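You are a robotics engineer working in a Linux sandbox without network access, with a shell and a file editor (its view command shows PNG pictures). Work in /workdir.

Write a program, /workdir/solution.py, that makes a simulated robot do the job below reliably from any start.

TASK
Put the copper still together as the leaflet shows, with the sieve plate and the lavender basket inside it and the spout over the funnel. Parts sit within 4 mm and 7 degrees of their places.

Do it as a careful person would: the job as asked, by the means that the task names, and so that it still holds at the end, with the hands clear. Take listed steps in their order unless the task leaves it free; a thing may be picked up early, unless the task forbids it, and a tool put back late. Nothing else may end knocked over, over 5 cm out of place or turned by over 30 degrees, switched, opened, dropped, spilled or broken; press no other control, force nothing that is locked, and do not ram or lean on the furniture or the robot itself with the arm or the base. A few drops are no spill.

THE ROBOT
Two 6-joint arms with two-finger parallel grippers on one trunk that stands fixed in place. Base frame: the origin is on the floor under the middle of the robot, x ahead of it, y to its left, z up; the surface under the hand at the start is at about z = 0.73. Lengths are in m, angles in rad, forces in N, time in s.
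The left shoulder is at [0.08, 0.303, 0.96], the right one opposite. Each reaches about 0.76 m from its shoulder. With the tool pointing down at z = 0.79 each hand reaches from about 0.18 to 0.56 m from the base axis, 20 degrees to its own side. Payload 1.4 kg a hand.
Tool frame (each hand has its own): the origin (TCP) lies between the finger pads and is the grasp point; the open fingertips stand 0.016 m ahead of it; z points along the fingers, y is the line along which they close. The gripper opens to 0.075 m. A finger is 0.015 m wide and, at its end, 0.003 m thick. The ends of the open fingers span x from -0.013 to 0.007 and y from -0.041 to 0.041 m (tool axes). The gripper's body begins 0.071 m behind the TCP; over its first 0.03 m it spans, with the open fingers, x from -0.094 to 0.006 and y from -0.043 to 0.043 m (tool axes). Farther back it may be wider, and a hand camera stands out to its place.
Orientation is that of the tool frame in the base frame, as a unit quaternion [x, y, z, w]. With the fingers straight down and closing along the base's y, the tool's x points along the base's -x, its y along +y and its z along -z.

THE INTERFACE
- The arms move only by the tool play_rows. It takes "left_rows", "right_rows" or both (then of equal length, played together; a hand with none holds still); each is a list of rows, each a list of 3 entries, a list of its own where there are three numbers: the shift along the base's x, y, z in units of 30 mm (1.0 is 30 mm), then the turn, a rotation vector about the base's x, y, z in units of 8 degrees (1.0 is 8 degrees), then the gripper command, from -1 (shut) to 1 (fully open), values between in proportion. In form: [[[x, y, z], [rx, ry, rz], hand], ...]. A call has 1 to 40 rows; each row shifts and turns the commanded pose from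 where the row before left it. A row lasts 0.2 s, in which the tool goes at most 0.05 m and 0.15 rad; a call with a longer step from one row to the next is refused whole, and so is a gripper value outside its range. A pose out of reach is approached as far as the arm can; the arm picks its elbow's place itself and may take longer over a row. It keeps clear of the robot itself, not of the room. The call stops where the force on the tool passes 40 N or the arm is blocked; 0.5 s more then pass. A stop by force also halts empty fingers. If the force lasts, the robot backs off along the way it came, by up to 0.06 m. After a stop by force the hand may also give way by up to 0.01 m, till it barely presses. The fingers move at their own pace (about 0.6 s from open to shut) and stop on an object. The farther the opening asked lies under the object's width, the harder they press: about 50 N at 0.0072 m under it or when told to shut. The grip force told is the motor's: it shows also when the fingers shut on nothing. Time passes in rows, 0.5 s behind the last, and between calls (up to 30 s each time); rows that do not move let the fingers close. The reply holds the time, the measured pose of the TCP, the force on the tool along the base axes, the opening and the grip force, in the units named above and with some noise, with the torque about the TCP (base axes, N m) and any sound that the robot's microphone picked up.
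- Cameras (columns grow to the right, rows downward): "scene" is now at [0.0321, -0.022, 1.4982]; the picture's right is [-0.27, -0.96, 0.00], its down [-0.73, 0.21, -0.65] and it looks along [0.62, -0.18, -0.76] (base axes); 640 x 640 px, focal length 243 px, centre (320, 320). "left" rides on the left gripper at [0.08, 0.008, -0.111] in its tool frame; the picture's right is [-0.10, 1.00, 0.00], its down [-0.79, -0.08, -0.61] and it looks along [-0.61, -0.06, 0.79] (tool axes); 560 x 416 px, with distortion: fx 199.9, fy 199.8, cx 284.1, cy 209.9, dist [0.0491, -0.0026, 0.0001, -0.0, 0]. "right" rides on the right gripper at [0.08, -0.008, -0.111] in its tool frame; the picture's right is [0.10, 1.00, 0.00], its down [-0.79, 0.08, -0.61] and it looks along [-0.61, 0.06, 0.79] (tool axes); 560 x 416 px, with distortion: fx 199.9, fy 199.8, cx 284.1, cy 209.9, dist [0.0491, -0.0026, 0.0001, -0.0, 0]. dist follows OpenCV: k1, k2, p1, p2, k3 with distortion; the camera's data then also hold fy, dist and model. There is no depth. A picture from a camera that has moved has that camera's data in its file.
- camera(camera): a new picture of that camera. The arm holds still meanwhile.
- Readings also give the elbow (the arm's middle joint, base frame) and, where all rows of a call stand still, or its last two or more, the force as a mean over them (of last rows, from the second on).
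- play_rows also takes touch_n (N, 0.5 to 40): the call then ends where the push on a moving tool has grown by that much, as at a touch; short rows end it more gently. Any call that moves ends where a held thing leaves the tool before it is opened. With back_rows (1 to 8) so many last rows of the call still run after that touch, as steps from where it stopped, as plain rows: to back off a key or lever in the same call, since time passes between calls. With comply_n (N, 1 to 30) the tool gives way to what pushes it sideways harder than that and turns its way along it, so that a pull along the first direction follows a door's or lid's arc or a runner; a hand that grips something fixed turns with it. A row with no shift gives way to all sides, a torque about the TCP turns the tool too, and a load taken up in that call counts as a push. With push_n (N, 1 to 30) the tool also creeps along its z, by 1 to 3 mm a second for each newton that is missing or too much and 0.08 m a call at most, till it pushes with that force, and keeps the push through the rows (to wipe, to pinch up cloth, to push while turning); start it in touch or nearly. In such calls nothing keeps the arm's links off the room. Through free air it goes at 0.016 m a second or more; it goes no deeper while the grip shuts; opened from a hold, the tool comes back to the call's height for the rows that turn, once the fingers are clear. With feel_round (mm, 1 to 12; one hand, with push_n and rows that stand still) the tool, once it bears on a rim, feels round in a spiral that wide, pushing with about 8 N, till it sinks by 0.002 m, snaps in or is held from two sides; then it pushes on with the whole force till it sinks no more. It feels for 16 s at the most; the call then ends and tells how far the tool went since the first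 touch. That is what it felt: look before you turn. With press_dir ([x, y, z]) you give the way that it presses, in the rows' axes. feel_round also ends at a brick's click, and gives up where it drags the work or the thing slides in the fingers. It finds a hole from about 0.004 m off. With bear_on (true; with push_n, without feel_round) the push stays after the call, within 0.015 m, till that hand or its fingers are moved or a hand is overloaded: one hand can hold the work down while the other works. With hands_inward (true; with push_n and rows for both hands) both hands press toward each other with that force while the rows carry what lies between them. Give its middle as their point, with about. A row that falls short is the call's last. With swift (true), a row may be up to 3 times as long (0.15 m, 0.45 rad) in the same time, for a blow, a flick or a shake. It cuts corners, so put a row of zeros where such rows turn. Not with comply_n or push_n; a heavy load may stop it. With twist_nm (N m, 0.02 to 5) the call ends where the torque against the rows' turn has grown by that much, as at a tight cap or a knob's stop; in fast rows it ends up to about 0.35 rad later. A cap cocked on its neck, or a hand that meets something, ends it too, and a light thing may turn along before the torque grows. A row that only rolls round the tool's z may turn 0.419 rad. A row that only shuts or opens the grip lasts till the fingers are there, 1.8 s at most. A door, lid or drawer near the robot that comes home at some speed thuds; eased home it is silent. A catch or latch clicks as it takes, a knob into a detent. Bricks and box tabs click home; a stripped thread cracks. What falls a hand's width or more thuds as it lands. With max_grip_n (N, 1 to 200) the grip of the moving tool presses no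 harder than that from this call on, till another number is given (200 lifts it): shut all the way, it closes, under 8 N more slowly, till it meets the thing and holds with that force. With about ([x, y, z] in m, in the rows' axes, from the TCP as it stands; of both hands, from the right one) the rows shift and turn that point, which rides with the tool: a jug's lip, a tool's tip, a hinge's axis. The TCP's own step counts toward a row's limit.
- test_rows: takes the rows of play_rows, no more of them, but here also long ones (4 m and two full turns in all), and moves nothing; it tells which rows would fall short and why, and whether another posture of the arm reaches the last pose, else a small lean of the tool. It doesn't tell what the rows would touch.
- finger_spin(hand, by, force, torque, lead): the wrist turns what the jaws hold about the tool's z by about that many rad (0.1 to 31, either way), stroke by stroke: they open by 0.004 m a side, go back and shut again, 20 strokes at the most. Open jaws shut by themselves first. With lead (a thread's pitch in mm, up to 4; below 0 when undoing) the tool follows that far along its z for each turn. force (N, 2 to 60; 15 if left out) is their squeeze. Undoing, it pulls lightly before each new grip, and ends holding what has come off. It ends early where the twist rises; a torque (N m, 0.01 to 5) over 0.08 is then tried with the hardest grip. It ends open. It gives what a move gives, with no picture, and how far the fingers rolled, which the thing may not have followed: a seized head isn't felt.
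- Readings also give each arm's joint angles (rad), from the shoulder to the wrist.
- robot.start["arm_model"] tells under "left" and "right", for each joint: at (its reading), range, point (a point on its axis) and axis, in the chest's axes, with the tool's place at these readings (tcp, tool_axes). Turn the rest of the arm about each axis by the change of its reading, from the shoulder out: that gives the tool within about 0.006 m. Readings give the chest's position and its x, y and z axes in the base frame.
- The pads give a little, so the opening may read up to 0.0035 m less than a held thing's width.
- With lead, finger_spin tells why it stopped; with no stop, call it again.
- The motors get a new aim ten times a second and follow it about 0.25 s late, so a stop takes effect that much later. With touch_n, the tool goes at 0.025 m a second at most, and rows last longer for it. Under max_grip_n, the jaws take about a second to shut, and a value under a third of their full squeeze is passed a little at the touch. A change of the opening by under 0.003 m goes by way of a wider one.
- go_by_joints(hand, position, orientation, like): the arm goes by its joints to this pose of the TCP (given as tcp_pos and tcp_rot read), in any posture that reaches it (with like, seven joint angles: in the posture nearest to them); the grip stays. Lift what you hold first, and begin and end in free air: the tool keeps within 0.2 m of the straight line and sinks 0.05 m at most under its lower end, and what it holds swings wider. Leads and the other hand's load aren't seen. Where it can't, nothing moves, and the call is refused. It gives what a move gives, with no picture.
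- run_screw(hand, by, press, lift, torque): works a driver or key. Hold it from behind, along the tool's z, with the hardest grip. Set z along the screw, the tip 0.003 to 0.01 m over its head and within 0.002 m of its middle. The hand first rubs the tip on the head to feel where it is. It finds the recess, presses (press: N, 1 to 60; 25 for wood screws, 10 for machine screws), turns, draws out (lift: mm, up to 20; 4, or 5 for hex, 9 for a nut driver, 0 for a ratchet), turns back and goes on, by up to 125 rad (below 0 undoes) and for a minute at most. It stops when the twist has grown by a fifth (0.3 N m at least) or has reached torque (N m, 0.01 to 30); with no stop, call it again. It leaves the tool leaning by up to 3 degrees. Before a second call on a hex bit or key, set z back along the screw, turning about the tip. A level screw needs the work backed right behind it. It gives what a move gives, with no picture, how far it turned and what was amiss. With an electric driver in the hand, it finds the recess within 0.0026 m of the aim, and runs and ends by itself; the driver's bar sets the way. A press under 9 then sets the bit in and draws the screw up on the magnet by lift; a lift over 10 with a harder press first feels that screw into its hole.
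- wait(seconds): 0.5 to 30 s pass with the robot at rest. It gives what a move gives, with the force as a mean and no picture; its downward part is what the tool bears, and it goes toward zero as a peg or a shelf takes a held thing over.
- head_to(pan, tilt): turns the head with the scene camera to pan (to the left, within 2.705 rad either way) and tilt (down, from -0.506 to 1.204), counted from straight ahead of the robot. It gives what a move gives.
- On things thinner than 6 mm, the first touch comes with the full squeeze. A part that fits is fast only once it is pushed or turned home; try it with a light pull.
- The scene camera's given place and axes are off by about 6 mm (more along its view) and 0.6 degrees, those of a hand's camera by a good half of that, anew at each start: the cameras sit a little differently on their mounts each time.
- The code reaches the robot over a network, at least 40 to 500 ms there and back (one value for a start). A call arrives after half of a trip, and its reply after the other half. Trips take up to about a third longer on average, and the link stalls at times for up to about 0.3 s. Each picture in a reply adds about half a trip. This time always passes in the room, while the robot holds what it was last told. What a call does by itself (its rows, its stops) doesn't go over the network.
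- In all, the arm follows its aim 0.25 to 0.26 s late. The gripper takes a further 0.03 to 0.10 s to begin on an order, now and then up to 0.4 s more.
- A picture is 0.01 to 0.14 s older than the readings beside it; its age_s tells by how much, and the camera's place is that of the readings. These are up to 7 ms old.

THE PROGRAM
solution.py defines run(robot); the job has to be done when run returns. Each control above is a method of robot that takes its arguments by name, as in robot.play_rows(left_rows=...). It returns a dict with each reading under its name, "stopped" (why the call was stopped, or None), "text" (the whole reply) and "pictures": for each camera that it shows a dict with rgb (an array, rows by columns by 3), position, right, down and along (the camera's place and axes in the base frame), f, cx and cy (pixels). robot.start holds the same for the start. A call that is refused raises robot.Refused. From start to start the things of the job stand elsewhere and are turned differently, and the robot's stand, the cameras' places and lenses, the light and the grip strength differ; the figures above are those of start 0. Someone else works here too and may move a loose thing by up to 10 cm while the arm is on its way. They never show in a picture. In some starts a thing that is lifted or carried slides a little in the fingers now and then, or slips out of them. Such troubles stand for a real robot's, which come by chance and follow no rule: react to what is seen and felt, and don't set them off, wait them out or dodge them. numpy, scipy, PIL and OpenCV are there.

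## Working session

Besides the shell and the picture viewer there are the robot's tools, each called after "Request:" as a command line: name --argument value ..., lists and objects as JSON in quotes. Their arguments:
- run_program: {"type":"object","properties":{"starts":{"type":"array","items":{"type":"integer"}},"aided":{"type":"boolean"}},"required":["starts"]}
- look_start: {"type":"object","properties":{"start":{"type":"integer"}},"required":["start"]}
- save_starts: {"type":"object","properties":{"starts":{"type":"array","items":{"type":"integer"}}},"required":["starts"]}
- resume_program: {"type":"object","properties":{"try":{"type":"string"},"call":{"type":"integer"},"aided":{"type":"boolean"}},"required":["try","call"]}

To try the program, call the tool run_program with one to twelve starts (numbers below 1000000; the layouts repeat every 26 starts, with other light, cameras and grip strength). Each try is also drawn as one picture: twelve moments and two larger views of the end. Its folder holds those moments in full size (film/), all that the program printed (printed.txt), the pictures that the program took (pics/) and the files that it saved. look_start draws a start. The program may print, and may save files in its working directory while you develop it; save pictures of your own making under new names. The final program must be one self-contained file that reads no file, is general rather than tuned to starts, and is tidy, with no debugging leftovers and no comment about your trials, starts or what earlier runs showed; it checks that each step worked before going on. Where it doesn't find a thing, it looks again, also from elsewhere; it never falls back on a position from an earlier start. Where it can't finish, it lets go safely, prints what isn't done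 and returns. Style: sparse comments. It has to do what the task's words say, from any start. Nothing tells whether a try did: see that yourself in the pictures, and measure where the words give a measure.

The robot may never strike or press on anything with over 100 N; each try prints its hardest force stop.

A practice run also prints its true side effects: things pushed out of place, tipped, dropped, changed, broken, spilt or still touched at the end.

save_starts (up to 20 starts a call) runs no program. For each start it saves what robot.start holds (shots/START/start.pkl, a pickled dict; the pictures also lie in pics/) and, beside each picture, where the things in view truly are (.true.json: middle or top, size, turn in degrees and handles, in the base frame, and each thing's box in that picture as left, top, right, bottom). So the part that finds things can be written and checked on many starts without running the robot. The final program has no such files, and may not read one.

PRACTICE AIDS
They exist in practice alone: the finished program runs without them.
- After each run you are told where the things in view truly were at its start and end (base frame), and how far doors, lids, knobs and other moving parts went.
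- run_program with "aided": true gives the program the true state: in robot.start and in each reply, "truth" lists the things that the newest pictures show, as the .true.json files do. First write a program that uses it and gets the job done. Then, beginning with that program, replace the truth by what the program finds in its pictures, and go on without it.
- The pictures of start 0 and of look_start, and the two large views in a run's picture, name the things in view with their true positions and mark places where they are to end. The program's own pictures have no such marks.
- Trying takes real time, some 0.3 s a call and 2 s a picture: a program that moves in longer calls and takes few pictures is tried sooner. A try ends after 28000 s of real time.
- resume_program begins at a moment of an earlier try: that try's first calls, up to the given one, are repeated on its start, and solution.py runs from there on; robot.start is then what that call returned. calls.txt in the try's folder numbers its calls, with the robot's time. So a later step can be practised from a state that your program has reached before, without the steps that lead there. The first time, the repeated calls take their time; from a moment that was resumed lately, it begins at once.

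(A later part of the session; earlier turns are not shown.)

```bash
cd /workdir; cat src/d_view.py src/e_belief.py src/f_rig.py
```

```text
# ---------------------------------------------------------------- pictures

GLARE = 0.4  # pixels by which the bright side of an edge spreads over the dark one

# Mean, spread and correlations of each material's log colour (R/G, G/B, G) relative to the table's.
MATERIALS = {
    COPPER: (0.54, 0.57, -0.73, 0.14, 0.18, 0.40, 0.85, -0.72, -0.59),
    BRASS: (0.21, 0.56, -0.34, 0.08, 0.22, 0.44, 0.83, -0.68, -0.49),
    BLUE: (-0.28, -0.33, -0.13, 0.08, 0.08, 0.22, 0.76, -0.34, 0),
    PURPLE: (0.19, -0.44, -0.67, 0.05, 0.08, 0.25, 0, 0, 0),
    BLACK: (0.01, -0.04, -1.3, 0.055, 0.07, 0.40, 0.69, 0, 0),
    WHITE: (0.02, 0, 0.24, 0.035, 0.04, 0.30, 0.6, 0, -0.3),
    STEEL: (0, -0.03, -0.08, 0.04, 0.05, 0.32, 0.75, 0, -0.2),
    PINE: (0.16, 0.19, -0.10, 0.046, 0.07, 0.22, 0.88, -0.47, -0.44),
    WALNUT: (0.13, 0.05, -0.45, 0.06, 0.06, 0.25, 0.86, -0.75, -0.65),
    GREY: (0, 0, 0, 0.038, 0.045, 0.16, 0.85, 0, 0),
    GREEN: (-0.38, 0.1, -0.5, 0.1, 0.06, 0.3, -0.3, 0.3, 0),
}
TINT_LOW, TINT_STEP, TINT_BINS = np.array([-1, -1, -3]), np.array([0.025, 0.025, 0.125]), np.array([88, 100, 36])


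def tints(rgb):
    r, g, b = np.moveaxis(np.log(rgb + np.float32(6)), -1, 0)
    return np.stack([r - g, g - b, g], -1)


def likeness_table():
    """For each material and tint: how well the material explains it, next to the one that does so best."""
    grid = (np.indices(TINT_BINS).reshape(3, -1).T + 0.5) * TINT_STEP + TINT_LOW
    density = np.full((len(MATERIALS) + 1, len(grid)), 0.02, np.float32)
    for colour, (*m, ab, al, bl) in MATERIALS.items():
        cov = np.array([[1, ab, al], [ab, 1, bl], [al, bl, 1]]) * np.outer(m[3:], m[3:])
        far = dot((grid - m[:3]) @ np.linalg.inv(cov), grid - m[:3])
        density[colour] = 0.07 * (1 + far / 5) ** -4 / np.sqrt(np.linalg.det(cov))
    density[ANY] = density.max(0)
    return density / (density + 0.1 * density[ANY]) * 1.1


LIKENESS = likeness_table()


class View:
    """One picture with its lens, and the camera pose that is believed for it."""

    def __init__(self, name, picture):
        self.name, self.rgb = name, np.ascontiguousarray(picture['rgb'][..., :3], np.uint8)
        u, _, v = np.linalg.svd(np.array([picture['right'], picture['down'], picture['along']], float).T)
        self.told = self.pose = frame(picture['position'], u @ v)
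        self.f = np.array([picture['f'], picture.get('fy', picture['f'])], float)
        self.c = np.array([picture['cx'], picture['cy']], float)
        self.k = np.array(picture.get('dist', (0, 0)), float)[:2]
        self.size = np.array(self.rgb.shape[1::-1])
        self.q, self.width, self.seen, self.fixed, self.blockers, self.white = {}, {}, {}, [], [], None

    def balance(self):
        """Takes the table's colour from the spots where it should be bare."""
        spots = np.mgrid[0.27:0.8:0.02, -0.5:0.3:0.02, TABLE:1].reshape(3, -1).T
        spots = spots[self.project(spots)[1]]
        spots = spots[~self.hidden(spots + MM * Z)]
        x, y = self.project(spots)[0].astype(int).T
        seen = tints(self.rgb[y, x] if len(spots) > 20 else self.rgb[::9, ::9].reshape(-1, 3))
        self.white = np.array([-0.04, -0.03, 4.9])
        for width in (2.5, 2, 1.5, 1, 1):
            weight = np.exp(-0.5 * norm((seen - self.white) / (0.04, 0.04, 0.25) / width, axis=1) ** 2) + 1e-12
            self.white = weight @ seen / weight.sum()

    def tint_bins(self, rgb):
        if self.white is None:
            self.balance()
        bins = ((tints(rgb) - self.white - TINT_LOW) / TINT_STEP).astype(int)
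        return np.ravel_multi_index(np.moveaxis(bins, -1, 0), TINT_BINS, 'clip').astype(np.int32)

    def project(self, points):
        """Pixels of world points, and whether they lie in the picture."""
        p = (points - self.pose[:3, 3]) @ self.pose[:3, :3]
        x = p[..., :2] / np.maximum(p[..., 2:], 1e-3)
        r2 = np.minimum(dot(x, x), 4)[..., None]
        pixels = x * (1 + r2 * (self.k[0] + r2 * self.k[1])) * self.f + self.c
        return pixels, (p[..., 2] > 0.02) & (pixels > 3).all(-1) & (pixels < self.size - 4).all(-1)

    def slope(self, points):
        """How the pixels of world points move with them, (n, 2, 3)."""
        p = (points - self.pose[:3, 3]) @ self.pose[:3, :3]
        x = p[:, :2] / p[:, 2:]
        r2 = dot(x, x)[:, None, None]
        lens = (1 + r2 * (self.k[0] + r2 * self.k[1])) * np.eye(2) \
            + 2 * (self.k[0] + 2 * r2 * self.k[1]) * x[:, :, None] * x[:, None]
        pinhole = np.concatenate([np.broadcast_to(np.eye(2), lens.shape), -x[:, :, None]], 2) / p[:, 2:, None]
        return self.f[:, None] * lens @ pinhole @ self.pose[:3, :3].T

    def may_show(self, shape, T):
        towards = apply(T, shape.centre) - self.pose[:3, 3]
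        distance = norm(towards)
        if distance < 1.2 * shape.radius:
            return True
        off_axis = np.arccos(towards @ self.pose[:3, 2] / distance)
        return off_axis < 1.05 + np.arcsin(shape.radius / distance) and shape.radius * self.f[0] > 4 * distance

    def hidden(self, points, skip=None):
        hidden = np.zeros(len(points), bool)
        for name, shape, T in self.blockers:
            if name != skip and len(points):
                back = inv(T)
                hidden |= shape.hides(apply(back, self.pose[:3, 3]), apply(back, points))
        return hidden


class Outline:
    """The edges of a shape as a view should show them, and the picture's edges found near them."""

    def __init__(self, view, shape, T, name=None, spacing=2.5, alone=False):
        eye = view.pose[:3, 3]
        self.view, self.range = view, norm(apply(T, shape.centre) - eye)
        step = max(spacing * self.range / view.f[0], shape.radius / 40)
        rows = shape.edges(apply(inv(T), eye), step)
        points = apply(T, rows[:, :3])
        keep = view.project(points)[1]
        if not alone:
            keep[keep] = ~view.hidden(points[keep] + 0.4 * MM * rows[keep, 9:12] @ T[:3, :3].T, name)
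        rows, points = rows[keep], points[keep]
        slope = view.slope(points)
        tangent = (slope @ (rows[:, 3:6] @ T[:3, :3].T)[..., None])[..., 0]
        side = (slope @ (rows[:, 6:9] @ T[:3, :3].T)[..., None])[..., 0]
        normal = unit(tangent[:, ::-1] * (1, -1))
        self.normal = normal * np.where(dot(normal, side) < 0, -1, 1)[:, None]
        self.rows, self.points, self.pixels = rows, points, view.project(points)[0]
        self.weight = np.minimum(norm(tangent, axis=1) * step / spacing, 1)
        pull = np.einsum('ni,nij->nj', self.normal, slope)
        self.jacobian = np.hstack([pull, cross(points, pull)])

    def __len__(self):
        return len(self.points)

    def search(self, reach, count=4):
        """Keeps the strongest edges across each sample within `reach` pixels, with their plausibility."""
        offsets = np.arange(-reach - 0.5, reach + 0.6, 0.5)
        at = (self.pixels[:, None] + self.normal[:, None] * offsets[:, None]).astype(np.float32)
        gx, gy = (cv2.remap(g, at, None, cv2.INTER_CUBIC) for g in gradients(self.view))
        nx, ny = self.normal.T[:, :, None, None].astype(np.float32)
        across, along = norm(gx * nx + gy * ny, axis=2), norm(gy * nx - gx * ny, axis=2)
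        before, middle, after = across[:, :-2], across[:, 1:-1], across[:, 2:]
        strength = np.maximum(middle - 1.5 * along[:, 1:-1], 0) * (middle > before) * (middle >= after)
        best = np.argsort(-strength / (1 + abs(offsets[1:-1]) / reach), axis=1)[:, :count]
        before, middle, after, strength = (np.take_along_axis(a, best, 1) for a in (before, middle, after, strength))
        self.found = offsets[1:-1][best] + 0.25 * np.clip((after - before) / (2 * middle - before - after + 1e-6), -2, 2)
        at = self.pixels[:, None] + self.normal[:, None] * self.found[..., None]
        near, far = (cv2.remap(self.view.rgb, (at + s * self.normal[:, None]).astype(np.float32), None,
                               cv2.INTER_LINEAR).astype(int) for s in (-1.5, 1.5))
        self.found += GLARE * (far - near).sum(2) / ((far + near).sum(2) + 3)
        self.trust = strength / (strength + 6)
        for rgb, colour in ((near, self.rows[:, 12:13]), (far, self.rows[:, 13:14])):
            self.trust *= 0.12 + 0.88 * LIKENESS[colour.astype(int), self.view.tint_bins(rgb)]
        return self

    def match(self, moved, blur):
        """For samples moved by so many pixels: how sure each has an edge, and how far on that edge lies."""
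        miss = self.found - moved[:, None]
        share = self.trust * np.exp(-0.5 * (miss / np.reshape(blur, (-1, 1))) ** 2)
        total = share.sum(1)
        return self.weight * total / (total + 0.15), (share * miss).sum(1) / (total + 1e-9)

    def support(self, moved=0.0, blur=0.8):
        return self.match(moved + np.zeros(len(self)), blur)[0].sum() / (self.weight.sum() + 1e-9)


@functools.lru_cache(6)
def gradients(view):
    image = view.rgb.astype(np.float32)
    image = cv2.GaussianBlur(image + 0.7 * (image - image.mean(2, keepdims=True)), (0, 0), 0.5)
    return cv2.Scharr(image, -1, 1, 0) / 32, cv2.Scharr(image, -1, 0, 1) / 32


# ---------------------------------------------------------------- estimation

def variances(*sigmas):
    return np.diag(np.concatenate([np.atleast_1d(s) for s in sigmas]) ** 2.0)


def loose(shift, turn):
    return variances([shift * MM] * 3, [turn * DEG] * 3)


def resting(shift, yaw, height=0.1, tilt=0.1):
    return variances(np.array([shift, shift, height]) * MM, np.array([tilt, tilt, yaw]) * DEG)


def both(R):
    return np.kron(np.eye(2), R[:3, :3])


ZEROS, PLAY, GIVE, STAND, LENS = slice(0, 6), slice(6, 12), slice(12, 17), slice(17, 23), slice(23, 29)
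BACKLASH, SLACK = 2.1e-3, np.array([1.8, 0.8, 1.2, 1.5, 1.2, 1.2]) * 1e-3
COMPLIANCE = np.array([0.011, 0.009, 0.052, 0.12, 0.08])
ARM_PRIOR = variances(np.array([1, 1.3, 1.5, 2.5, 2.5, 2.5]) * DEG, SLACK, [0.004, 0.005, 0.015, 0.04, 0.05],
                      [5 * MM] * 3, np.array([0.7, 1, 0.01]) * DEG, np.array([2.5, 2.5, 4]) * MM, [0.5 * DEG] * 3)
HEAD_PRIOR = variances(np.array([6, 6, 12]) * MM, [0.8 * DEG] * 3)


def model_error(shape, T, view):
    """How wrong a fit may be however many edges it has. Apparent size tells little about distance."""
    centre = apply(T, shape.centre)
    sight = centre - view.pose[:3, 3]
    cov = variances([0.08 * MM + 4e-4 * norm(sight)] * 3, [0.15 * MM / shape.radius] * 3)
    cov[:3, :3] += np.outer(sight, sight) * (0.7 * MM / shape.girth) ** 2
    return lever(centre) @ cov @ lever(centre).T


class Belief:
    """One Kalman filter over the arms' errors (joint zeros, play, sag, camera mount) and the poses of all things."""

    def __init__(self):
        self.error = {'left': np.zeros(29), 'right': np.zeros(29), 'scene': np.zeros(6)}
        self.q = {hand: np.zeros(6) for hand in HANDS}
        self.lag = {hand: 0.0 for hand in HANDS}
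        self.pose, self.holder, self.slot, self.start, self.cov = {}, {}, {}, {}, np.zeros((0, 0))
        self.last_seen = {}
        self.forget_certainty()

    def forget_certainty(self):
        """Makes room for going through the same pictures again, without drifting from the nominal robot."""
        priors = {'left': ARM_PRIOR, 'right': ARM_PRIOR, 'scene': HEAD_PRIOR}
        if self.start:
            self.correct(-sum(self.cov[:, self.slot[name]] @ (self.start[name] / np.diag(priors[name])) for name in priors))
        for name, prior in priors.items():
            self.reset(name, prior)
            self.error[name][PLAY] = 0
            self.start[name] = self.error[name].copy()

    def reset(self, name, cov):
        if name not in self.slot:
            self.slot[name] = slice(len(self.cov), len(self.cov) + len(cov))
            self.cov = np.pad(self.cov, (0, len(cov)))
        s = self.slot[name]
        self.cov[s], self.cov[:, s] = 0, 0
        self.cov[s, s] = cov

    def put(self, name, T, cov):
        self.pose[name] = T
        self.holder.pop(name, None)
        self.reset(name, cov)

    def drop(self, name):
        self.last_seen[name] = self.world(name)
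        del self.pose[name]
        self.holder.pop(name, None)

    def loosen(self, name, cov):
        self.cov[self.slot[name], self.slot[name]] += cov

    def advance(self, hand, q):
        """Takes a new joint reading. The first joint lags by its backlash; other play is forgotten with distance."""
        keep = np.exp(-norm(q - self.q[hand]) / 0.3)
        s = np.arange(PLAY.start, PLAY.stop) + self.slot[hand].start
        self.lag[hand] = np.clip(self.lag[hand] + self.q[hand][0] - q[0], -BACKLASH, BACKLASH)
        self.q[hand] = q
        self.error[hand][PLAY] *= keep
        self.cov[s] *= keep
        self.cov[:, s] *= keep
        self.cov[s, s] += (1 - keep ** 2) * SLACK ** 2

    def bend(self, hand, q):
        e = self.error[hand]
        return e[ZEROS] + e[PLAY] + sag(hand, q) @ (COMPLIANCE + e[GIVE]) + self.lag[hand] * np.eye(6)[0]

    def joints(self, hand):
        return self.q[hand] + self.bend(hand, self.q[hand])

    def reading_for(self, hand, joints):
        return joints - self.bend(hand, joints - self.bend(hand, joints))

    def stand(self, hand):
        """Where the arm is really mounted, as a motion of its nominal place."""
        return nudged(frame(root(hand)), self.error[hand][STAND]) @ frame(-root(hand))

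    def tool(self, hand):
        return self.stand(hand) @ forward(hand, self.joints(hand))

    def lens(self, name):
        e = self.error[name][-6:]
        return frame(e[:3], rot(e[3:]))

    def world(self, name):
        return self.tool(self.holder[name]) @ self.pose[name] if name in self.holder else self.pose[name]

    def camera(self, view):
        return (self.tool(view.name) @ MOUNT[view.name] if view.name in HANDS else view.told) @ self.lens(view.name)

    def tool_jacobian(self, hand):
        points, axes, _ = chain(hand, self.joints(hand))
        stand = self.stand(hand)
        points, axes = apply(stand, points), axes @ stand[:3, :3].T
        S = np.vstack([cross(points, axes).T, axes.T])
        A = np.zeros((6, len(self.cov)))
        A[:, self.slot[hand]] = np.hstack([S, S, S @ sag(hand, self.q[hand]), lever(points[0]), np.zeros((6, 6))])
        return A

    def camera_jacobian(self, view):
        A = self.tool_jacobian(view.name) if view.name in HANDS else np.zeros((6, len(self.cov)))
        stop = self.slot[view.name].stop
        A[:, stop - 6:stop] = lever(view.pose[:3, 3]) @ both(view.pose)
        return A

    def jacobian(self, name):
        """How the state twists a thing, or a hand, about the world's origin."""
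        if name in HANDS:
            return self.tool_jacobian(name)
        hand = self.holder.get(name)
        A = self.tool_jacobian(hand) if hand else np.zeros((6, len(self.cov)))
        A[:, self.slot[name]] = lever(self.world(name)[:3, 3]) @ (both(self.tool(hand)) if hand else np.eye(6))
        return A

    def hand_over(self, name, hand):
        """From now on the thing rides with this hand, or rests in the world if there is none."""
        T, A = self.world(name), self.jacobian(name)
        A = lever(-T[:3, 3]) @ (A - self.tool_jacobian(hand) if hand else A)
        self.holder.pop(name, None)
        if hand:
            self.holder[name] = hand
            T, A = inv(self.tool(hand)) @ T, both(self.tool(hand)).T @ A
        F = np.eye(len(self.cov))
        F[self.slot[name]] = A
        self.pose[name], self.cov = T, F @ self.cov @ F.T

    def correct(self, step):
        for name, s in self.slot.items():
            if name in self.error:
                self.error[name] += step[s]
            elif name in self.pose:
                self.pose[name] = nudged(self.pose[name], step[s])

    def measure(self, A, miss, noise):
        gain = np.linalg.solve(A @ self.cov @ A.T + noise, A @ self.cov).T
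        self.cov = self.cov - gain @ A @ self.cov
        self.cov = (self.cov + self.cov.T) / 2
        self.correct(gain @ miss)

    def expect(self, name, T, noise, parent=None):
        """A thing should be at this pose, which is as uncertain as its parent's."""
        now, A = self.world(name), self.jacobian(name) - (self.jacobian(parent) if parent else 0)
        self.measure(lever(-now[:3, 3]) @ A, difference(T, now), noise)

    def centre_in_grip(self, name, point):
        """This point of a held thing lies midway between the pads."""
        T, A = self.pose[name], np.zeros((1, len(self.cov)))
        A[0, self.slot[name]] = np.r_[Y, cross(T[:3, :3] @ point, Y)]
        self.loosen(name, np.outer(A[0, self.slot[name]], A[0, self.slot[name]]) * (2 * MM) ** 2)
        self.measure(A, -apply(T, point)[1:2], variances(0.25 * MM))

    def observe(self, view, layout):
        """Fits all things to the edges of a picture. `layout` lists name, shape and pose of what may be in it."""
        identity, total, seen = np.eye(len(self.cov)), np.zeros(len(self.cov)), {}
        for lap in range(4):
            view.pose, view.blockers = self.camera(view), layout(view)
            camera, groups = self.camera_jacobian(view), []
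            for name, shape, T in view.blockers:
                owner = name.split(':')[0]
                if name.endswith(':') or not view.may_show(shape, T):
                    continue
                outline = Outline(view, shape, T, name)
                if len(outline) >= 8:
                    A = self.jacobian(owner) - camera
                    doubt = np.sqrt(dot(outline.jacobian @ (A @ self.cov @ A.T), outline.jacobian))
                    doubt = np.minimum(doubt, (20, 2, 1, 1)[lap])
                    outline.search(min(int(3 + 2.5 * doubt.max()), 36))
                    groups.append((name, outline, A, doubt, model_error(shape, T, view)))
            if not groups:
                return {}
            step = np.zeros(len(self.cov))
            if lap == 0 and np.median(np.concatenate([g[3] for g in groups])) > 2.5:
                step, ease = self.best_guess(groups, camera), (0.3, 0.2, 0.15, 0.1)
            else:
                ease = (1, 0.7, 0.5, 0.35, 0.2, 0.1, 0, 0, 0)
            for share in ease:
                H, b = np.zeros_like(identity), np.zeros(len(identity))
                for name, outline, A, doubt, floor in groups:
                    J, blur = outline.jacobian, np.hypot(0.6, share * doubt)
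                    moved = J @ (A @ step)
                    sure, miss = outline.match(moved, blur)
                    weighted = J.T * sure / blur ** 2
                    damp = np.linalg.inv(np.eye(6) + weighted @ J @ floor)
                    H += A.T @ (damp @ weighted @ J) @ A
                    b += A.T @ (damp @ weighted @ (miss + moved + J @ (A @ total)))
                posterior = np.linalg.solve(identity + self.cov @ H, self.cov)
                step = posterior @ b - total
            self.correct(step)
            total += step
            moves = {g[0]: g[1].jacobian @ (g[2] @ step) for g in groups}
            seen = {g[0]: (g[1].support(moves[g[0]]), g[1].weight.sum()) for g in groups}
            if max(np.percentile(abs(m), 80) for m in moves.values()) < 1.2 and ease[-1] == 0:
                break
        self.cov = (posterior + posterior.T) / 2
        view.pose, view.blockers = self.camera(view), layout(view)
        return seen

    def best_guess(self, groups, camera):
        """Searches the camera poses that the belief allows for the one whose edges fit best."""
        spread_ = camera @ self.cov @ camera.T
        gain = self.cov @ camera.T @ np.linalg.inv(spread_)
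        every = max(sum(len(g[1]) for g in groups) // 400, 1)
        J = np.vstack([g[1].jacobian @ (g[2] @ gain) for g in groups])[::every]
        found = np.vstack([g[1].found for g in groups])[::every]
        trust = np.vstack([g[1].trust * g[1].weight[:, None] for g in groups])[::every]
        rng, factor = np.random.default_rng(0), np.linalg.cholesky(spread_)
        offsets = np.arange(-60, 61)
        guesses = rng.normal(size=(3000, 6))
        for blur, jitter in ((4, 0.35), (3, 0.2), (2, 0.1), (1.5, 0.05), (1.2, 0)):
            table = (trust[..., None] * np.exp(-0.5 * ((found[..., None] - offsets) / blur) ** 2)).max(1)
            moved = np.clip(np.rint(guesses @ (J @ factor).T).astype(int) + 60, 0, 120)
            score = table[np.arange(len(J)), moved].sum(1) - 0.5 * dot(guesses, guesses)
            best = guesses[np.argsort(-score)[:30]]
            guesses = np.repeat(best, 40, 0) + jitter * rng.normal(size=(1200, 6))
        return gain @ factor @ best[0]


# ---------------------------------------------------------------- the robot

def from_quaternion(q):
    return rot(2 * np.arctan2(norm(q[:3]), q[3]) * unit(np.array(q[:3], float)))


class Rig:
    """The robot's controls. All moves are relative to the last reading, which also updates the belief."""

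    def __init__(self, robot, belief):
        self.robot, self.belief, self.reading = robot, belief, {}
        self.opening, self.offsets = {hand: OPEN for hand in HANDS}, {hand: [] for hand in HANDS}
        self.take(robot.start)

    def take(self, reply):
        self.reading.update(reply)
        for hand in HANDS:
            offset = np.median(self.offsets[hand] or [np.zeros(6)], axis=0)
            self.belief.advance(hand, inverse(hand, nudged(self.read_pose(hand), offset))[0])
        return reply.get('stopped')

    def read_pose(self, hand):
        return frame(self.reading[hand + '_tcp_pos'], from_quaternion(self.reading[hand + '_tcp_rot']))

    def width(self, hand):
        return self.reading[hand + '_grip_width']

    def push(self, hand):
        return self.reading.get(hand + '_mean force', self.reading[hand + '_contact_force'])[2]

    def pose(self, hand):
        return forward(hand, self.belief.q[hand])

    def play(self, hand, poses, still=2, **options):
        """Leads the hand through poses, one a row. Returns why it was stopped, if it was."""
        poses = [self.pose(hand), *poses]
        steps = [difference(b, a) for a, b in zip(poses, poses[1:])] + [np.zeros(6)] * still
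        grip = float(np.clip(2 * self.opening[hand] / OPEN - 1, -1, 1))
        rows = [[(s[:3] / 0.03).tolist(), (s[3:] / (8 * DEG)).tolist(), grip] for s in steps]
        for first in range(0, len(rows), 40):
            stopped = self.take(self.robot.play_rows(**{hand + '_rows': rows[first:first + 40]}, **options))
            if stopped:
                return stopped
        return None

    def follow(self, hand, route, pace=0.035, **options):
        """Moves along straight lines in joint space through these readings, easing in and out."""
        route = np.array([self.belief.q[hand], *route])
        leg, t = spread(abs(np.diff(route, axis=0)).max(1) + 1e-9, 0.004)
        poses = forward(hand, np.vstack([route[:1], route[leg] + np.diff(route, axis=0)[leg] * t[:, None], route[-1:]]))
        turn = norm(np.diff(poses[:, :3, :3], axis=0), axis=(1, 2)) / np.sqrt(2)
        run = np.r_[0, np.cumsum(np.maximum(norm(np.diff(poses[:, :3, 3], axis=0), axis=1) / pace, turn / (3.3 * pace)))]
        speeds = np.minimum(np.arange(int(run[-1]) + 4) + 1, 3)
        marks = np.cumsum(np.minimum(speeds, speeds[::-1]))
        return self.play(hand, poses[np.searchsorted(run, marks / marks[-1] * run[-1]).clip(0, len(run) - 1)], **options)

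    def set_opening(self, hand, width, **options):
        self.opening[hand] = width
        return self.play(hand, [], **options)

    def photo(self, camera):
        """A hand camera's place is the finer reading of its tool, and shows the offset of the other one."""
        view = View(camera, self.robot.camera(camera=camera)['pictures'][camera])
        if camera in HANDS:
            tool = view.told @ inv(MOUNT[camera])
            self.offsets[camera].append(difference(tool, self.read_pose(camera)))
            self.belief.advance(camera, inverse(camera, tool)[0])
        view.q, view.width = dict(self.belief.q), {hand: self.width(hand) for hand in HANDS}
        return view
```

```bash
cd /workdir; cat src/g_find.py src/h_world.py
```

```text
# ---------------------------------------------------------------- finding things

SUPPORTS = ('table', 'base', 'boiler board', 'cooler board')
TELLTALES = ({WALNUT}, {COPPER}, {PURPLE, BLUE, BRASS}, {BLACK, PINE, WHITE})


def grid(centre, half, step, levels):
    xs, ys = (c + np.arange(-round(h / step), round(h / step) + 1) * step for c, h in zip(centre, half))
    return np.stack(np.meshgrid(xs, ys, levels, indexing='ij'), -1)


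class Clues:
    """What a view offers to a search: edges by direction, colours, and the pixels that nothing explains yet."""

    def __init__(self, view):
        self.view, self.bins = view, view.tint_bins(cv2.blur(view.rgb, (2, 2)) if view.name in HANDS else view.rgb)
        gx, gy = gradients(view)
        xx, xy, yy = dot(gx, gx), dot(gx, gy), dot(gy, gy)
        across = [np.sqrt(np.maximum(c * c * xx + 2 * c * s * xy + s * s * yy, 0)).astype(np.float32)
                  for c, s in turns(2, np.arange(8) * np.pi / 8)[:, :2, 0]]
        strength = (np.maximum(across[d] - 1.5 * across[d - 4], 0) for d in range(8))
        self.edges = np.array([cv2.dilate((255 * e / (e + 10)).astype(np.uint8), np.ones((3, 3))) for e in strength])
        self.busy = np.clip(np.sqrt(xx + yy) / 15 - 0.3, 0, 1)
        self.green = cv2.blur(LIKENESS[GREEN][self.bins], (5, 5)) > 0.7
        self.free = None

    def explain(self, layout):
        view = self.view
        view.blockers, free = layout, 1 - cv2.dilate(self.green.astype(np.uint8), np.ones((5, 5)))
        for name, shape, T in layout:
            if name in SUPPORTS:
                for p in Outline(view, shape, T, name, 2).pixels:
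                    cv2.circle(free, p.round().astype(int), 2, 0, -1)
            if view.may_show(shape, T):
                for hull in shape.hulls[name in SUPPORTS:]:
                    corners = cv2.convexHull(view.project(apply(T, hull))[0].round().astype(np.int32))
                    cv2.fillConvexPoly(free, corners, 0)
                    cv2.polylines(free, [corners], True, 0, 2)
        self.free = free

    def interest(self, shape, points):
        """How much unexplained detail in the shape's colours lies where these points show, and whether they show."""
        colours = next(list(c & shape.colours) for c in TELLTALES if c & shape.colours)
        detail = 1 if WALNUT in colours else self.busy + 0.15 * (1 - LIKENESS[[GREY, PINE]].max(0)[self.bins])
        image = (LIKENESS[colours].max(0) ** 3)[self.bins] * self.free * detail
        blur = min(shape.radius / 4, 0.01) * self.view.f[0] / (self.view.pose[2, 3] - TABLE + 0.05)
        image, room = (cv2.GaussianBlur(a.astype(np.float32), (0, 0), blur) for a in (image, self.free))
        pixels, inside = self.view.project(points)
        x, y = np.moveaxis(pixels.astype(int) * inside[..., None], -1, 0)
        return np.sqrt(image[y, x] / (room[y, x] + 0.05)), inside * room[y, x]

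    def scan(self, shape, T, shifts):
        """The evidence for the shape at each small shift from a pose."""
        outline = Outline(self.view, shape, T, spacing=3, alone=True)
        centre, (width, height) = apply(T, shape.centre), self.view.size
        moves = np.rint(self.view.project(centre + shifts)[0] - self.view.project(centre)[0]).astype(int) @ (1, width)
        on, near, far = ((np.rint(outline.pixels + s * outline.normal).astype(int) @ (1, width) + moves[:, None])
                         .clip(0, width * height - 1) for s in (0, -2, 2))
        direction = np.rint(np.arctan2(*outline.normal.T[::-1]) * 8 / np.pi).astype(int) % 8
        fits = self.edges.reshape(8, -1)[direction, on] / np.float32(255)
        for at, colour in ((near, outline.rows[:, 12]), (far, outline.rows[:, 13])):
            fits *= 0.15 + 0.85 * LIKENESS[colour.astype(int), self.bins.ravel()[at]]
        return ((fits - 0.2) * self.free.ravel()[on]) @ outline.weight


def fit(shape, T, prior, views):
    """Refines a pose on the edges of several views. Returns it with its support and the number of edges behind that."""
    total, firm = np.zeros(6), np.linalg.inv(prior)
    for reach, blurs in ((6, (3, 2, 1.5)), (3, (1.5, 1, 0.8)), (2, (0.8, 0.7))):
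        outlines = [o.search(reach) for o in (Outline(view, shape, T) for view in views) if len(o)]
        slopes, step = [o.jacobian @ lever(apply(T, shape.centre)) for o in outlines], np.zeros(6)
        for blur in blurs:
            H, b = firm.copy(), -firm @ (total + step)
            for outline, J in zip(outlines, slopes):
                sure, miss = outline.match(J @ step, blur)
                H, b = H + 0.5 * (J.T * sure) @ J / blur ** 2, b + 0.5 * (J.T * sure) @ miss / blur ** 2
            step += np.linalg.solve(H, b)
        T, total = nudged(T @ frame(shape.centre), step) @ frame(-shape.centre), total + step
    weight = sum(o.weight.sum() for o in outlines)
    return T, sum(o.match(J @ step, 0.8)[0].sum() for o, J in zip(outlines, slopes)) / (weight + 10), weight


def seeds(shape, clues, places, count, tried=()):
    """The most promising of these places (x, y, level, 3) for the middle of a shape."""
    values, shares = zip(*(c.interest(shape, places) for c in clues))
    score = (np.sum(np.multiply(values, shares), 0) / (np.sum(shares, 0) + 0.7)).max(2)
    score = cv2.GaussianBlur(score, (0, 0), 70 * shape.radius, borderType=cv2.BORDER_CONSTANT)
    found = []
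    while len(found) < count and score.max() > 0:
        best = places[np.unravel_index(score.argmax(), score.shape)][0, :2]
        score[norm(places[:, :, 0, :2] - best, axis=-1) < 0.015 + min(shape.radius / 3, 0.02)] = 0
        if all(norm(best - spot) > 0.008 for spot in tried):
            found.append(best)
    return found


def ground_map(clues, places, worth, unexplained=True):
    """The mean worth of the colours that the views show at these places."""
    total, weight = 0, 0.05
    for clue in clues:
        pixels, inside = clue.view.project(places)
        x, y = np.moveaxis(pixels.astype(int) * inside[..., None], -1, 0)
        share = inside * (clue.free[y, x] | (clue.green[y, x] & (not unexplained))) * 0.3 / norm(places - clue.view.pose[:3, 3], axis=-1)
        total, weight = total + share * worth[clue.bins[y, x]], weight + share
    return total / weight


def best_patch(values, places, half):
    """Middle and rotation of the rectangle that covers the most value on a grid."""
    step, options = norm(places[1, 0] - places[0, 0]), []
    cells = grid((0, 0), [norm(half)] * 2, step, [0])[:, :, 0]
    for R in spins(45, np.pi):
        kernel = (abs(cells @ R)[..., :2] < half).all(-1)
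        score = cv2.filter2D(values, -1, kernel / kernel.sum(), borderType=cv2.BORDER_CONSTANT)
        options.append((score.max(), places.reshape(-1, 3)[score.argmax(), :2], R))
    return max(options, key=lambda o: o[0])[1:]


def best_views(clues, point, count):
    def merit(clue):
        pixel, inside = clue.view.project(point)
        x, y = np.clip(pixel.astype(int), 8, clue.view.size - 8)
        return inside * (0.02 + clue.free[y - 8:y + 8, x - 8:x + 8].mean()) / norm(point - clue.view.pose[:3, 3])
    return [c for c in sorted(clues, key=merit, reverse=True)[:count] if merit(c) > 0]


def candidates(shape, clues, spots, rotations, floors, prior, keep, looks=5):
    """Fitted poses near these spots, as (support, edges, pose), best first."""
    reach, step = (0.012 + shape.radius / 5, 0.002) if shape.radius < 0.1 else (0.024, 0.004)
    rough, corners = [], np.vstack(shape.hulls)
    for spot in spots:
        shifts = grid((0, 0), (reach, reach), step, floors(spot)).reshape(-1, 3)
        views = best_views(clues, np.r_[spot, TABLE + shape.centre[2]], 3 if shape.radius < 0.1 else 4)
        for R in rotations if views else ():
            T = frame(np.r_[spot - (R @ shape.centre)[:2], TABLE - (corners @ R[2]).min()], R)
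            score = sum(c.scan(shape, T, shifts) for c in views)
            rough.append((score.max(), shifted(T, shifts[score.argmax()])))
    rough.sort(key=lambda r: -r[0])
    tried, fitted = [], []
    for score, T in rough:
        if len(tried) < keep and not any(norm(difference(T, U) * (1, 1, 1, 0.02, 0.02, 0.02)) < 0.007 for U in tried):
            tried.append(T)
            T, support, weight = fit(shape, T, prior, [c.view for c in best_views(clues, apply(T, shape.centre), looks)])
            fitted.append((support, weight, T))
    return sorted(fitted, key=lambda f: -f[0])


# ---------------------------------------------------------------- the world as believed

BOARDS = ('boiler board', 'cooler board')
SURE = 0.42  # share of a thing's edges that a picture must confirm


def spins(count, period=2 * np.pi):
    return turns(2, np.arange(count) * period / count)


FLOORS = {'boiler board': (0.012, 0.008), 'cooler board': (0.016, 0.004), 'base': (0.016,)}
SLOTS = {'pillar': (-0.07, -0.105, 0.004), 'swan': (0, 0.112, 0.007)}  # their holders on the cooler board
RECESSES = [(-0.052, 0.092, 0.03), (0.052, 0.092, 0.02), (0.052, -0.005, 0.02)]
HIDDEN_BY = {'burner': 'stove', 'sieve': 'column', 'basket': 'helmet'}
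WOBBLY = ('funnel', 'thermometer')
TUB = Shape(PARTS['bucket'].shape.pieces[0])


@functools.cache
def attitudes(name, upright):
    """The rotations in which a part is looked for: standing, or else leaning and lying."""
    if upright:
        return spins(24) if name == 'swan' else spins(6, np.pi / 2) if name == 'pillar' else spins(1)
    if name == 'swan':
        return [R @ turns(0, side * np.pi / 2) for side in (1, -1) for R in spins(24)]
    return [R @ turns(1, tilt * DEG) for tilt in [20, 40] + rest_tilts(name)
            for R in spins(max(int(20 * np.sin(tilt * DEG)), 1))]


def rest_tilts(name):
    """The tilts other than upright at which a part can lie on a level surface, in degrees."""
    shape, angles = TUB if name == 'bucket' else SHAPES[name], np.arange(0, 181, 2)
    heights = ((shape.cloud.mean(0) - np.vstack(shape.hulls)) @ turns(1, angles * DEG)[:, 2].T).max(0)
    return [a for k, a in enumerate(angles) if a > 50 and heights[k] <= heights[k - 6:k + 7].min()]


def straightened(shape, T):
    return frame(apply(T, shape.centre), turns(2, yaw_of(T))) @ frame(-shape.centre)


def spun(name, target, like):
    """The target pose, turned as the part's symmetry allows to come nearest to another pose."""
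    ways, spin = PARTS[name].ways, yaw_of(inv(target) @ like)
    return target @ flat(0, 0, 0, spin - (wrap(spin, 2 * np.pi / ways) if ways else 0))


def bearers(name):
    return [PARTS[name].parent] + ['coil'] * (name == 'swan')


def drawn(name):
    """A part's place on the base by the drawing."""
    return drawn(PARTS[name].parent) + PARTS[name].seat if name in PARTS else np.zeros(3)


class World:
    def __init__(self):
        self.belief, self.cloth, self.seated, self.log = Belief(), np.zeros((0, 3)), set(), {}

    def arm(self, hand):
        return Arm(hand, self.belief.stand(hand))

    def layout(self, view):
        """Name, shape and pose of all that a view may show. A name that ends in a colon only hides things."""
        belief = self.belief
        return [(name, SHAPES[name], belief.world(name)) for name in belief.pose] + self.robot_layout(view)

    def robot_layout(self, view):
        layout = [('platform:', PLATFORM, np.eye(4))]
        for hand in HANDS:
            T, own = self.belief.tool(hand), view.name == hand
            layout += [(f'{hand}:{side}' if own else ':', shape, T @ frame(Y * side * view.width[hand] / 2))
                       for side, shape in FINGERS.items()] + [(':', PALM, T)]
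            if not own:
                arm = Tube(limbs(hand, self.belief.joints(hand)) / MM, LIMB_RADIUS / MM, ANY)
                layout += [(':', CAMERAS[hand], T), (':', Shape(arm, step=0.06), np.eye(4))]
        return layout

    def observe(self, view):
        view.seen = self.belief.observe(view, self.layout)
        view.fixed = [entry for entry in view.blockers if ':' in entry[0] or entry[0] in self.belief.holder]

    def review(self, views):
        """Goes through the pictures again, now that more is known of what they show."""
        belief, now = self.belief, dict(self.belief.q)
        belief.forget_certainty()
        for name, T in belief.pose.items():
            belief.reset(name, self.doubt(name, T))
        for view in views:
            for hand in HANDS:
                belief.advance(hand, view.q[hand])
            self.observe(view)
        for hand in HANDS:
            belief.advance(hand, now[hand])

    @staticmethod
    def doubt(name, T):
        if name not in PARTS:
            return resting(15, 3)
        return resting(3, 10, 2) if tilt_of(T) < 1e-3 else loose(3, 8)

    def explain(self, clues, without=()):
        things = [(n, SHAPES[n], T) for n, T in self.belief.pose.items() if n not in (*without, *self.belief.holder)]
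        for clue in clues:
            clue.explain(things + clue.view.fixed)

    def places(self, step, heights):
        return grid(self.belief.pose['table'][:2, 3] - (0.07, 0), (0.28, 0.53), step, TABLE + np.array(heights))

    def find_fixture(self, name, clues):
        shape = SHAPES[name]
        self.explain(clues, [name])
        if name == 'table':
            spots, rotations = grid((0.55, -0.15), (0.2, 0.3), 0.05, [0]).reshape(-1, 3)[:, :2], spins(1)
        elif name == 'leaflet':
            spots = grid(self.belief.pose['table'][:2, 3] + (0.2, -0.1), (0.1, 0.3), 0.05, [0]).reshape(-1, 3)[:, :2]
            rotations = turns(2, np.arange(-120, -59, 6) * DEG)
        else:
            spots, rotations = seeds(shape, clues, self.places(0.005, [0.014]), 5), spins(60)
        return candidates(shape, clues, spots, rotations, lambda spot: [0], resting(10, 4), 5)

    def place_fixture(self, name, clues):
        found = self.find_fixture(name, clues)
        if found and found[0][0] > (SURE if name != 'table' else 0.2):
            self.belief.put(name, flat(*found[0][2][:2, 3], TABLE, yaw_of(found[0][2])), resting(15, 3))

    def follow_base(self):
        """The base was found in a new place: what is seated on it has gone along."""
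        belief = self.belief
        if 'base' in belief.last_seen:
            move = belief.pose['base'] @ inv(belief.last_seen.pop('base'))
            for name in self.seated & self.resting_parts().keys():
                belief.put(name, move @ belief.pose[name], loose(3, 1))

    def find_boards(self, clues):
        self.explain(clues, BOARDS)
        places = self.places(0.005, [0.014])[:, :, 0]
        wood = ground_map(clues, places, LIKENESS[PINE] - LIKENESS[GREY])
        left = places[..., 1] > self.belief.pose['table'][1, 3]
        for name, side in zip(BOARDS, (left, ~left)):
            spot, R = best_patch(wood * side, places, (0.1, 0.145))
            rotations = [R @ turns(2, (half + a) * DEG) for half in (0, 180) for a in (-3, 0, 3)]
            found = candidates(SHAPES[name], clues, [spot], rotations, lambda spot: [0], resting(10, 4), 4, 8)
            if found and found[0][0] > SURE:
                ways = [flat(*found[0][2][:2, 3], TABLE, yaw_of(found[0][2]) + half) for half in (0, np.pi)]
                self.belief.put(name, max(ways, key=lambda T: self.holders_filled(T, clues)), resting(15, 3))

    @staticmethod
    def holders_filled(board, clues):
        """The evidence for parts in the holders of a board at this pose, which tells its ends apart."""
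        spots = {name: board @ frame(slot) for name, slot in SLOTS.items()}
        return sum(fit(SHAPES[name], T, resting(4, 3, 2), [c.view for c in best_views(clues, T[:3, 3] + 0.04 * Z, 5)])[1]
                   for name, T in spots.items())

    def homes(self, name):
        """The holder and the seat in which a part may be."""
        pose = self.belief.pose
        slot = [apply(pose['cooler board'], np.array(SLOTS[name]))] if name in SLOTS and 'cooler board' in pose else []
        return slot + ([self.goal(name)[:3, 3]] if self.ready_for(name) else [])

    def floors(self, name, spot):
        """The heights above the table at which a part may stand near a spot."""
        heights, inside = [home[2] - TABLE for home in self.homes(name) if norm(home[:2] - spot) < 0.03], False
        for board in FLOORS.keys() & self.belief.pose.keys():
            beyond = (abs(apply(inv(self.belief.pose[board]), np.r_[spot, 0])) - SHAPES[board].cloud.max(0))[:2].max()
            heights += FLOORS[board] * int(beyond < 0.025)
            inside |= beyond < -0.025
        return sorted(set(heights + [0] * (not inside)))

    def collides(self, name, T):
        if self.ready_for(name) and norm(self.goal(name)[:3, 3] - T[:3, 3]) < 0.02:
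            return False
        points, pose = apply(T, SHAPES[name].cloud[::7]), self.belief.pose
        if any(SHAPES[n].pieces[0].distance(apply(inv(pose[n]) @ T, SHAPES[name].centre)) < 2 * MM for n in FLOORS if n in pose):
            return True
        return any(norm(apply(U, SHAPES[n].centre) - points.mean(0)) < 0.1
                   and (SHAPES[n].distance(apply(inv(U), points)) < -2 * MM).mean() > 0.05
                   for n, U in self.resting_parts().items() if n != name)

    def polish(self, name, T, clues):
        """Fits a part once more, finds the bucket's spout, and sets it straight if it seems to stand."""
        shape = SHAPES[name]
        clues = best_views(clues, apply(T, shape.centre), 6)
        if name == 'bucket':
            options = [T @ frame(R=R) for R in spins(60)]
            T = max(options, key=lambda U: sum(c.scan(shape, U, np.zeros((1, 3)))[0] for c in clues))
        views = [c.view for c in clues]
        T, support, _ = fit(shape, T, loose(3, 10), views)
        if tilt_of(T) < 20 * DEG:
            U, standing, _ = fit(shape, straightened(shape, T), resting(3, 10, 3), views)
            if standing > support - 0.04 or tilt_of(T) < 4 * DEG:
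                return straightened(shape, U), standing
        return T, support

    def find_parts(self, names, clues):
        """Accepts the clearest finds first, so that their pixels no longer mislead the search for the rest."""
        belief, tried, pool = self.belief, {(name, upright): [] for name in names for upright in (True, False)}, []
        for upright, count, bar in ((True, 2, 0.56), (True, 2, 0.56), (True, 3, 0.53), (False, 2, 0.5), (True, 6, 0.47),
                                    (False, 3, 0.44), (False, 3, 0.38)):
            missing = [name for name in names if name not in belief.pose]
            if missing:
                self.explain(clues)
            for name in missing:
                shape, before = TUB if name == 'bucket' else SHAPES[name], tried[name, upright]
                spots = [] if before else [home[:2] for home in self.homes(name)]
                if not (spots and upright and name in SLOTS):
                    heights = shape.centre[2] + np.array([0, 0.014] if upright else [-0.01, 0.004])
                    spots += seeds(shape, clues, self.places(0.005, heights), count, before)
                before += spots
                found = candidates(shape, clues, spots, attitudes(name, upright), functools.partial(self.floors, name),
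                                   loose(3, 6 if upright else 12), count + 1)
                pool += [(support, name, T) for support, _, T in found if support > 0.3]
            for support, name, T in sorted(pool, key=lambda entry: -entry[0]):
                if support > bar - 0.08 and name not in belief.pose and not self.collides(name, T):
                    T, better = self.polish(name, T, clues)
                    if max(support, better) > bar:
                        belief.put(name, T, self.doubt(name, T))
                        self.log[name] = (support, better, bar)

    def find_cloth(self, clues):
        """Models green cloth as a mound over its footprint."""
        self.explain(clues)
        places = self.places(0.003, [0.01])[:, :, 0]
        green = ground_map(clues, places, LIKENESS[GREEN] ** 2, False) > 0.5
        depth = cv2.distanceTransform(cv2.morphologyEx(green.astype(np.uint8), cv2.MORPH_OPEN, np.ones((5, 5))), cv2.DIST_L2, 3)
        self.cloth = (places + Z * np.minimum(0.003 * 1.6 * depth, 0.11)[..., None])[depth > 0]

    def terrain(self, without=(), floor=TABLE):
        belief = self.belief
        points = [apply(T, SHAPES[name].cloud) for name, T in belief.pose.items()
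                  if name not in (*without, 'table', *belief.holder)]
        y = belief.pose['table'][1, 3] if 'table' in belief.pose else -0.03
        slabs = [(rectangle(-0.03, 0, 0.11, 0.09), 2), (rectangle(0.35, y - 0.62, 0.55, 0.05), 2), (rectangle(0.45, y + 0.7, 0.45, 0.05), 0.95)]
        return Terrain(np.vstack(points + [self.cloth]), [(np.array(outline), top) for outline, top in slabs], floor)

    def free_spots(self, name, terrain, count=14):
        """Level spots with room for a part, well spread, away from the base and the table's edge."""
        belief, reach = self.belief, SHAPES[name].radius
        spots = grid(belief.pose['table'][:2, 3], (0.31, 0.49), 0.01, [0]).reshape(-1, 3)
        ring = np.vstack([spins(16)[:, 0] * r for r in np.linspace(0, 0.8 * reach + 0.006, 6)])
        heights = terrain.layers[0, terrain.cells(spots[:, None] + ring)]
        spots[:, 2] = heights[:, 0]
        good = (np.ptp(heights, axis=1) < MM) & (spots[:, 2] < TABLE + 0.02)
        good &= SHAPES['base'].distance(apply(inv(belief.pose['base']), spots)) > reach + 0.02
        for x, y, r in RECESSES * ('boiler board' in belief.pose):
            for side in (1, -1):
                good &= norm(spots - apply(belief.pose['boiler board'], side * np.array([x, y, 0])), axis=1) > r + reach
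        spots = spots[good & (np.min([norm(spots - root(hand), axis=1) for hand in HANDS], 0) < 0.58)]
        merit = terrain.room(spots + 0.035 * Z + (TABLE + 0.016 - spots[:, 2:]) * Z) - 0.05 * norm(spots[:, :2] - (0.38, -0.05), axis=1)
        chosen = []
        while len(chosen) < count and len(spots):
            chosen.append(spots[merit.argmax()])
            far = norm(spots - chosen[-1], axis=1) > 0.06
            spots, merit = spots[far], merit[far]
        return chosen

    def resting_parts(self):
        return {name: T for name, T in self.belief.pose.items() if name in PARTS and name not in self.belief.holder}

    def ready_for(self, name):
        return 'base' in self.belief.pose and all(self.in_place(n) for n in bearers(name) if n != 'base')

    def goal(self, name):
        """Where a part belongs on the parts under it. Their play is used to get back towards the drawing."""
        pose, part = self.belief.pose, PARTS[name]
        yaw, parent = yaw_of(pose['base']), pose[part.parent]
        if name == 'swan':
            inlet, outlet = apply(parent, 0.056 * Z), apply(pose['coil'], 0.078 * Z)
            return flat(*(inlet + outlet)[:2] / 2, parent[2, 3] + part.seat[2], np.arctan2(*(outlet - inlet)[1::-1]))
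        seat = apply(parent, part.seat)
        if name == 'bucket':
            yaw += wrap(yaw_of(parent) - yaw, np.pi / 2) / 2
        if name in ('boiler', 'column', 'helmet', 'funnel', 'sieve', 'basket'):
            back = (apply(pose['base'], drawn(name)) - seat) * (1, 1, 0)
            seat += unit(back) * min(0.6 * norm(back), 0.7 * MM)
        return flat(*seat, yaw)

    def fault(self, name):
        """How far a part is from its seat and from the drawing, as a share of what is allowed."""
        T, centre = self.belief.world(name), frame(SHAPES[name].centre)
        off = difference(T @ centre, spun(name, self.goal(name), T) @ centre)
        astray = T[:2, 3] - apply(self.belief.pose['base'], drawn(name))[:2]
        return max(norm(off[:3]) / (3.5 * MM), norm(astray) / (4 * MM), norm(off[3:]) / (6 * DEG))

    def in_place(self, name):
        return name in self.seated and name in self.resting_parts() and self.ready_for(name) and self.fault(name) < 1.6

    def settle(self, name, limit=1.0):
        """A part that is seen to stand about straight stands exactly so, on its seat or on a known floor."""
        T = self.belief.pose[name]
        self.seated.discard(name)
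        if self.ready_for(name) and self.fault(name) < limit:
            self.seated.add(name)
            tilt = 3 if name in WOBBLY else 0.7
            self.belief.expect(name, spun(name, self.goal(name), T), resting(2, 99, 0.4, tilt), PARTS[name].parent)
        elif tilt_of(T) < 3 * DEG:
            holders = [home[2] for home in self.homes(name) if norm(home - T[:3, 3]) < 0.008]
            z = min(holders or TABLE + np.array(self.floors(name, T[:2, 3])), key=lambda z: abs(z - T[2, 3]))
            if holders or abs(z - T[2, 3]) < 2.5 * MM:
                self.belief.expect(name, flat(*T[:2, 3], z, yaw_of(T)), resting(99, 99, 0.3, 0.3))

    def covered(self, name):
        """Whether a seated part bears or hides a later one, which then vouches for it."""
        return name in self.seated and any(self.in_place(n) for n in PARTS if name in bearers(n) or HIDDEN_BY.get(name) == n)

    def blocker(self, name):
        """The highest of the later parts that stand over this part or over its seat."""
        parts, order = self.resting_parts(), list(PARTS)
        own = [apply(T, SHAPES[name].cloud[::5]) for T in (self.belief.world(name), self.goal(name))]
        zone = Terrain(np.vstack(own) * (1, 1, -1), floor=-9)
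        clouds = {n: apply(T, SHAPES[n].cloud[::5]) for n, T in parts.items() if order.index(n) > order.index(name)}
        over = [n for n, cloud in clouds.items() if (cloud[:, 2] > -zone.layers[1, zone.cells(cloud)]).any()]
        return max(over, key=lambda n: clouds[n][:, 2].max(), default=None)
```

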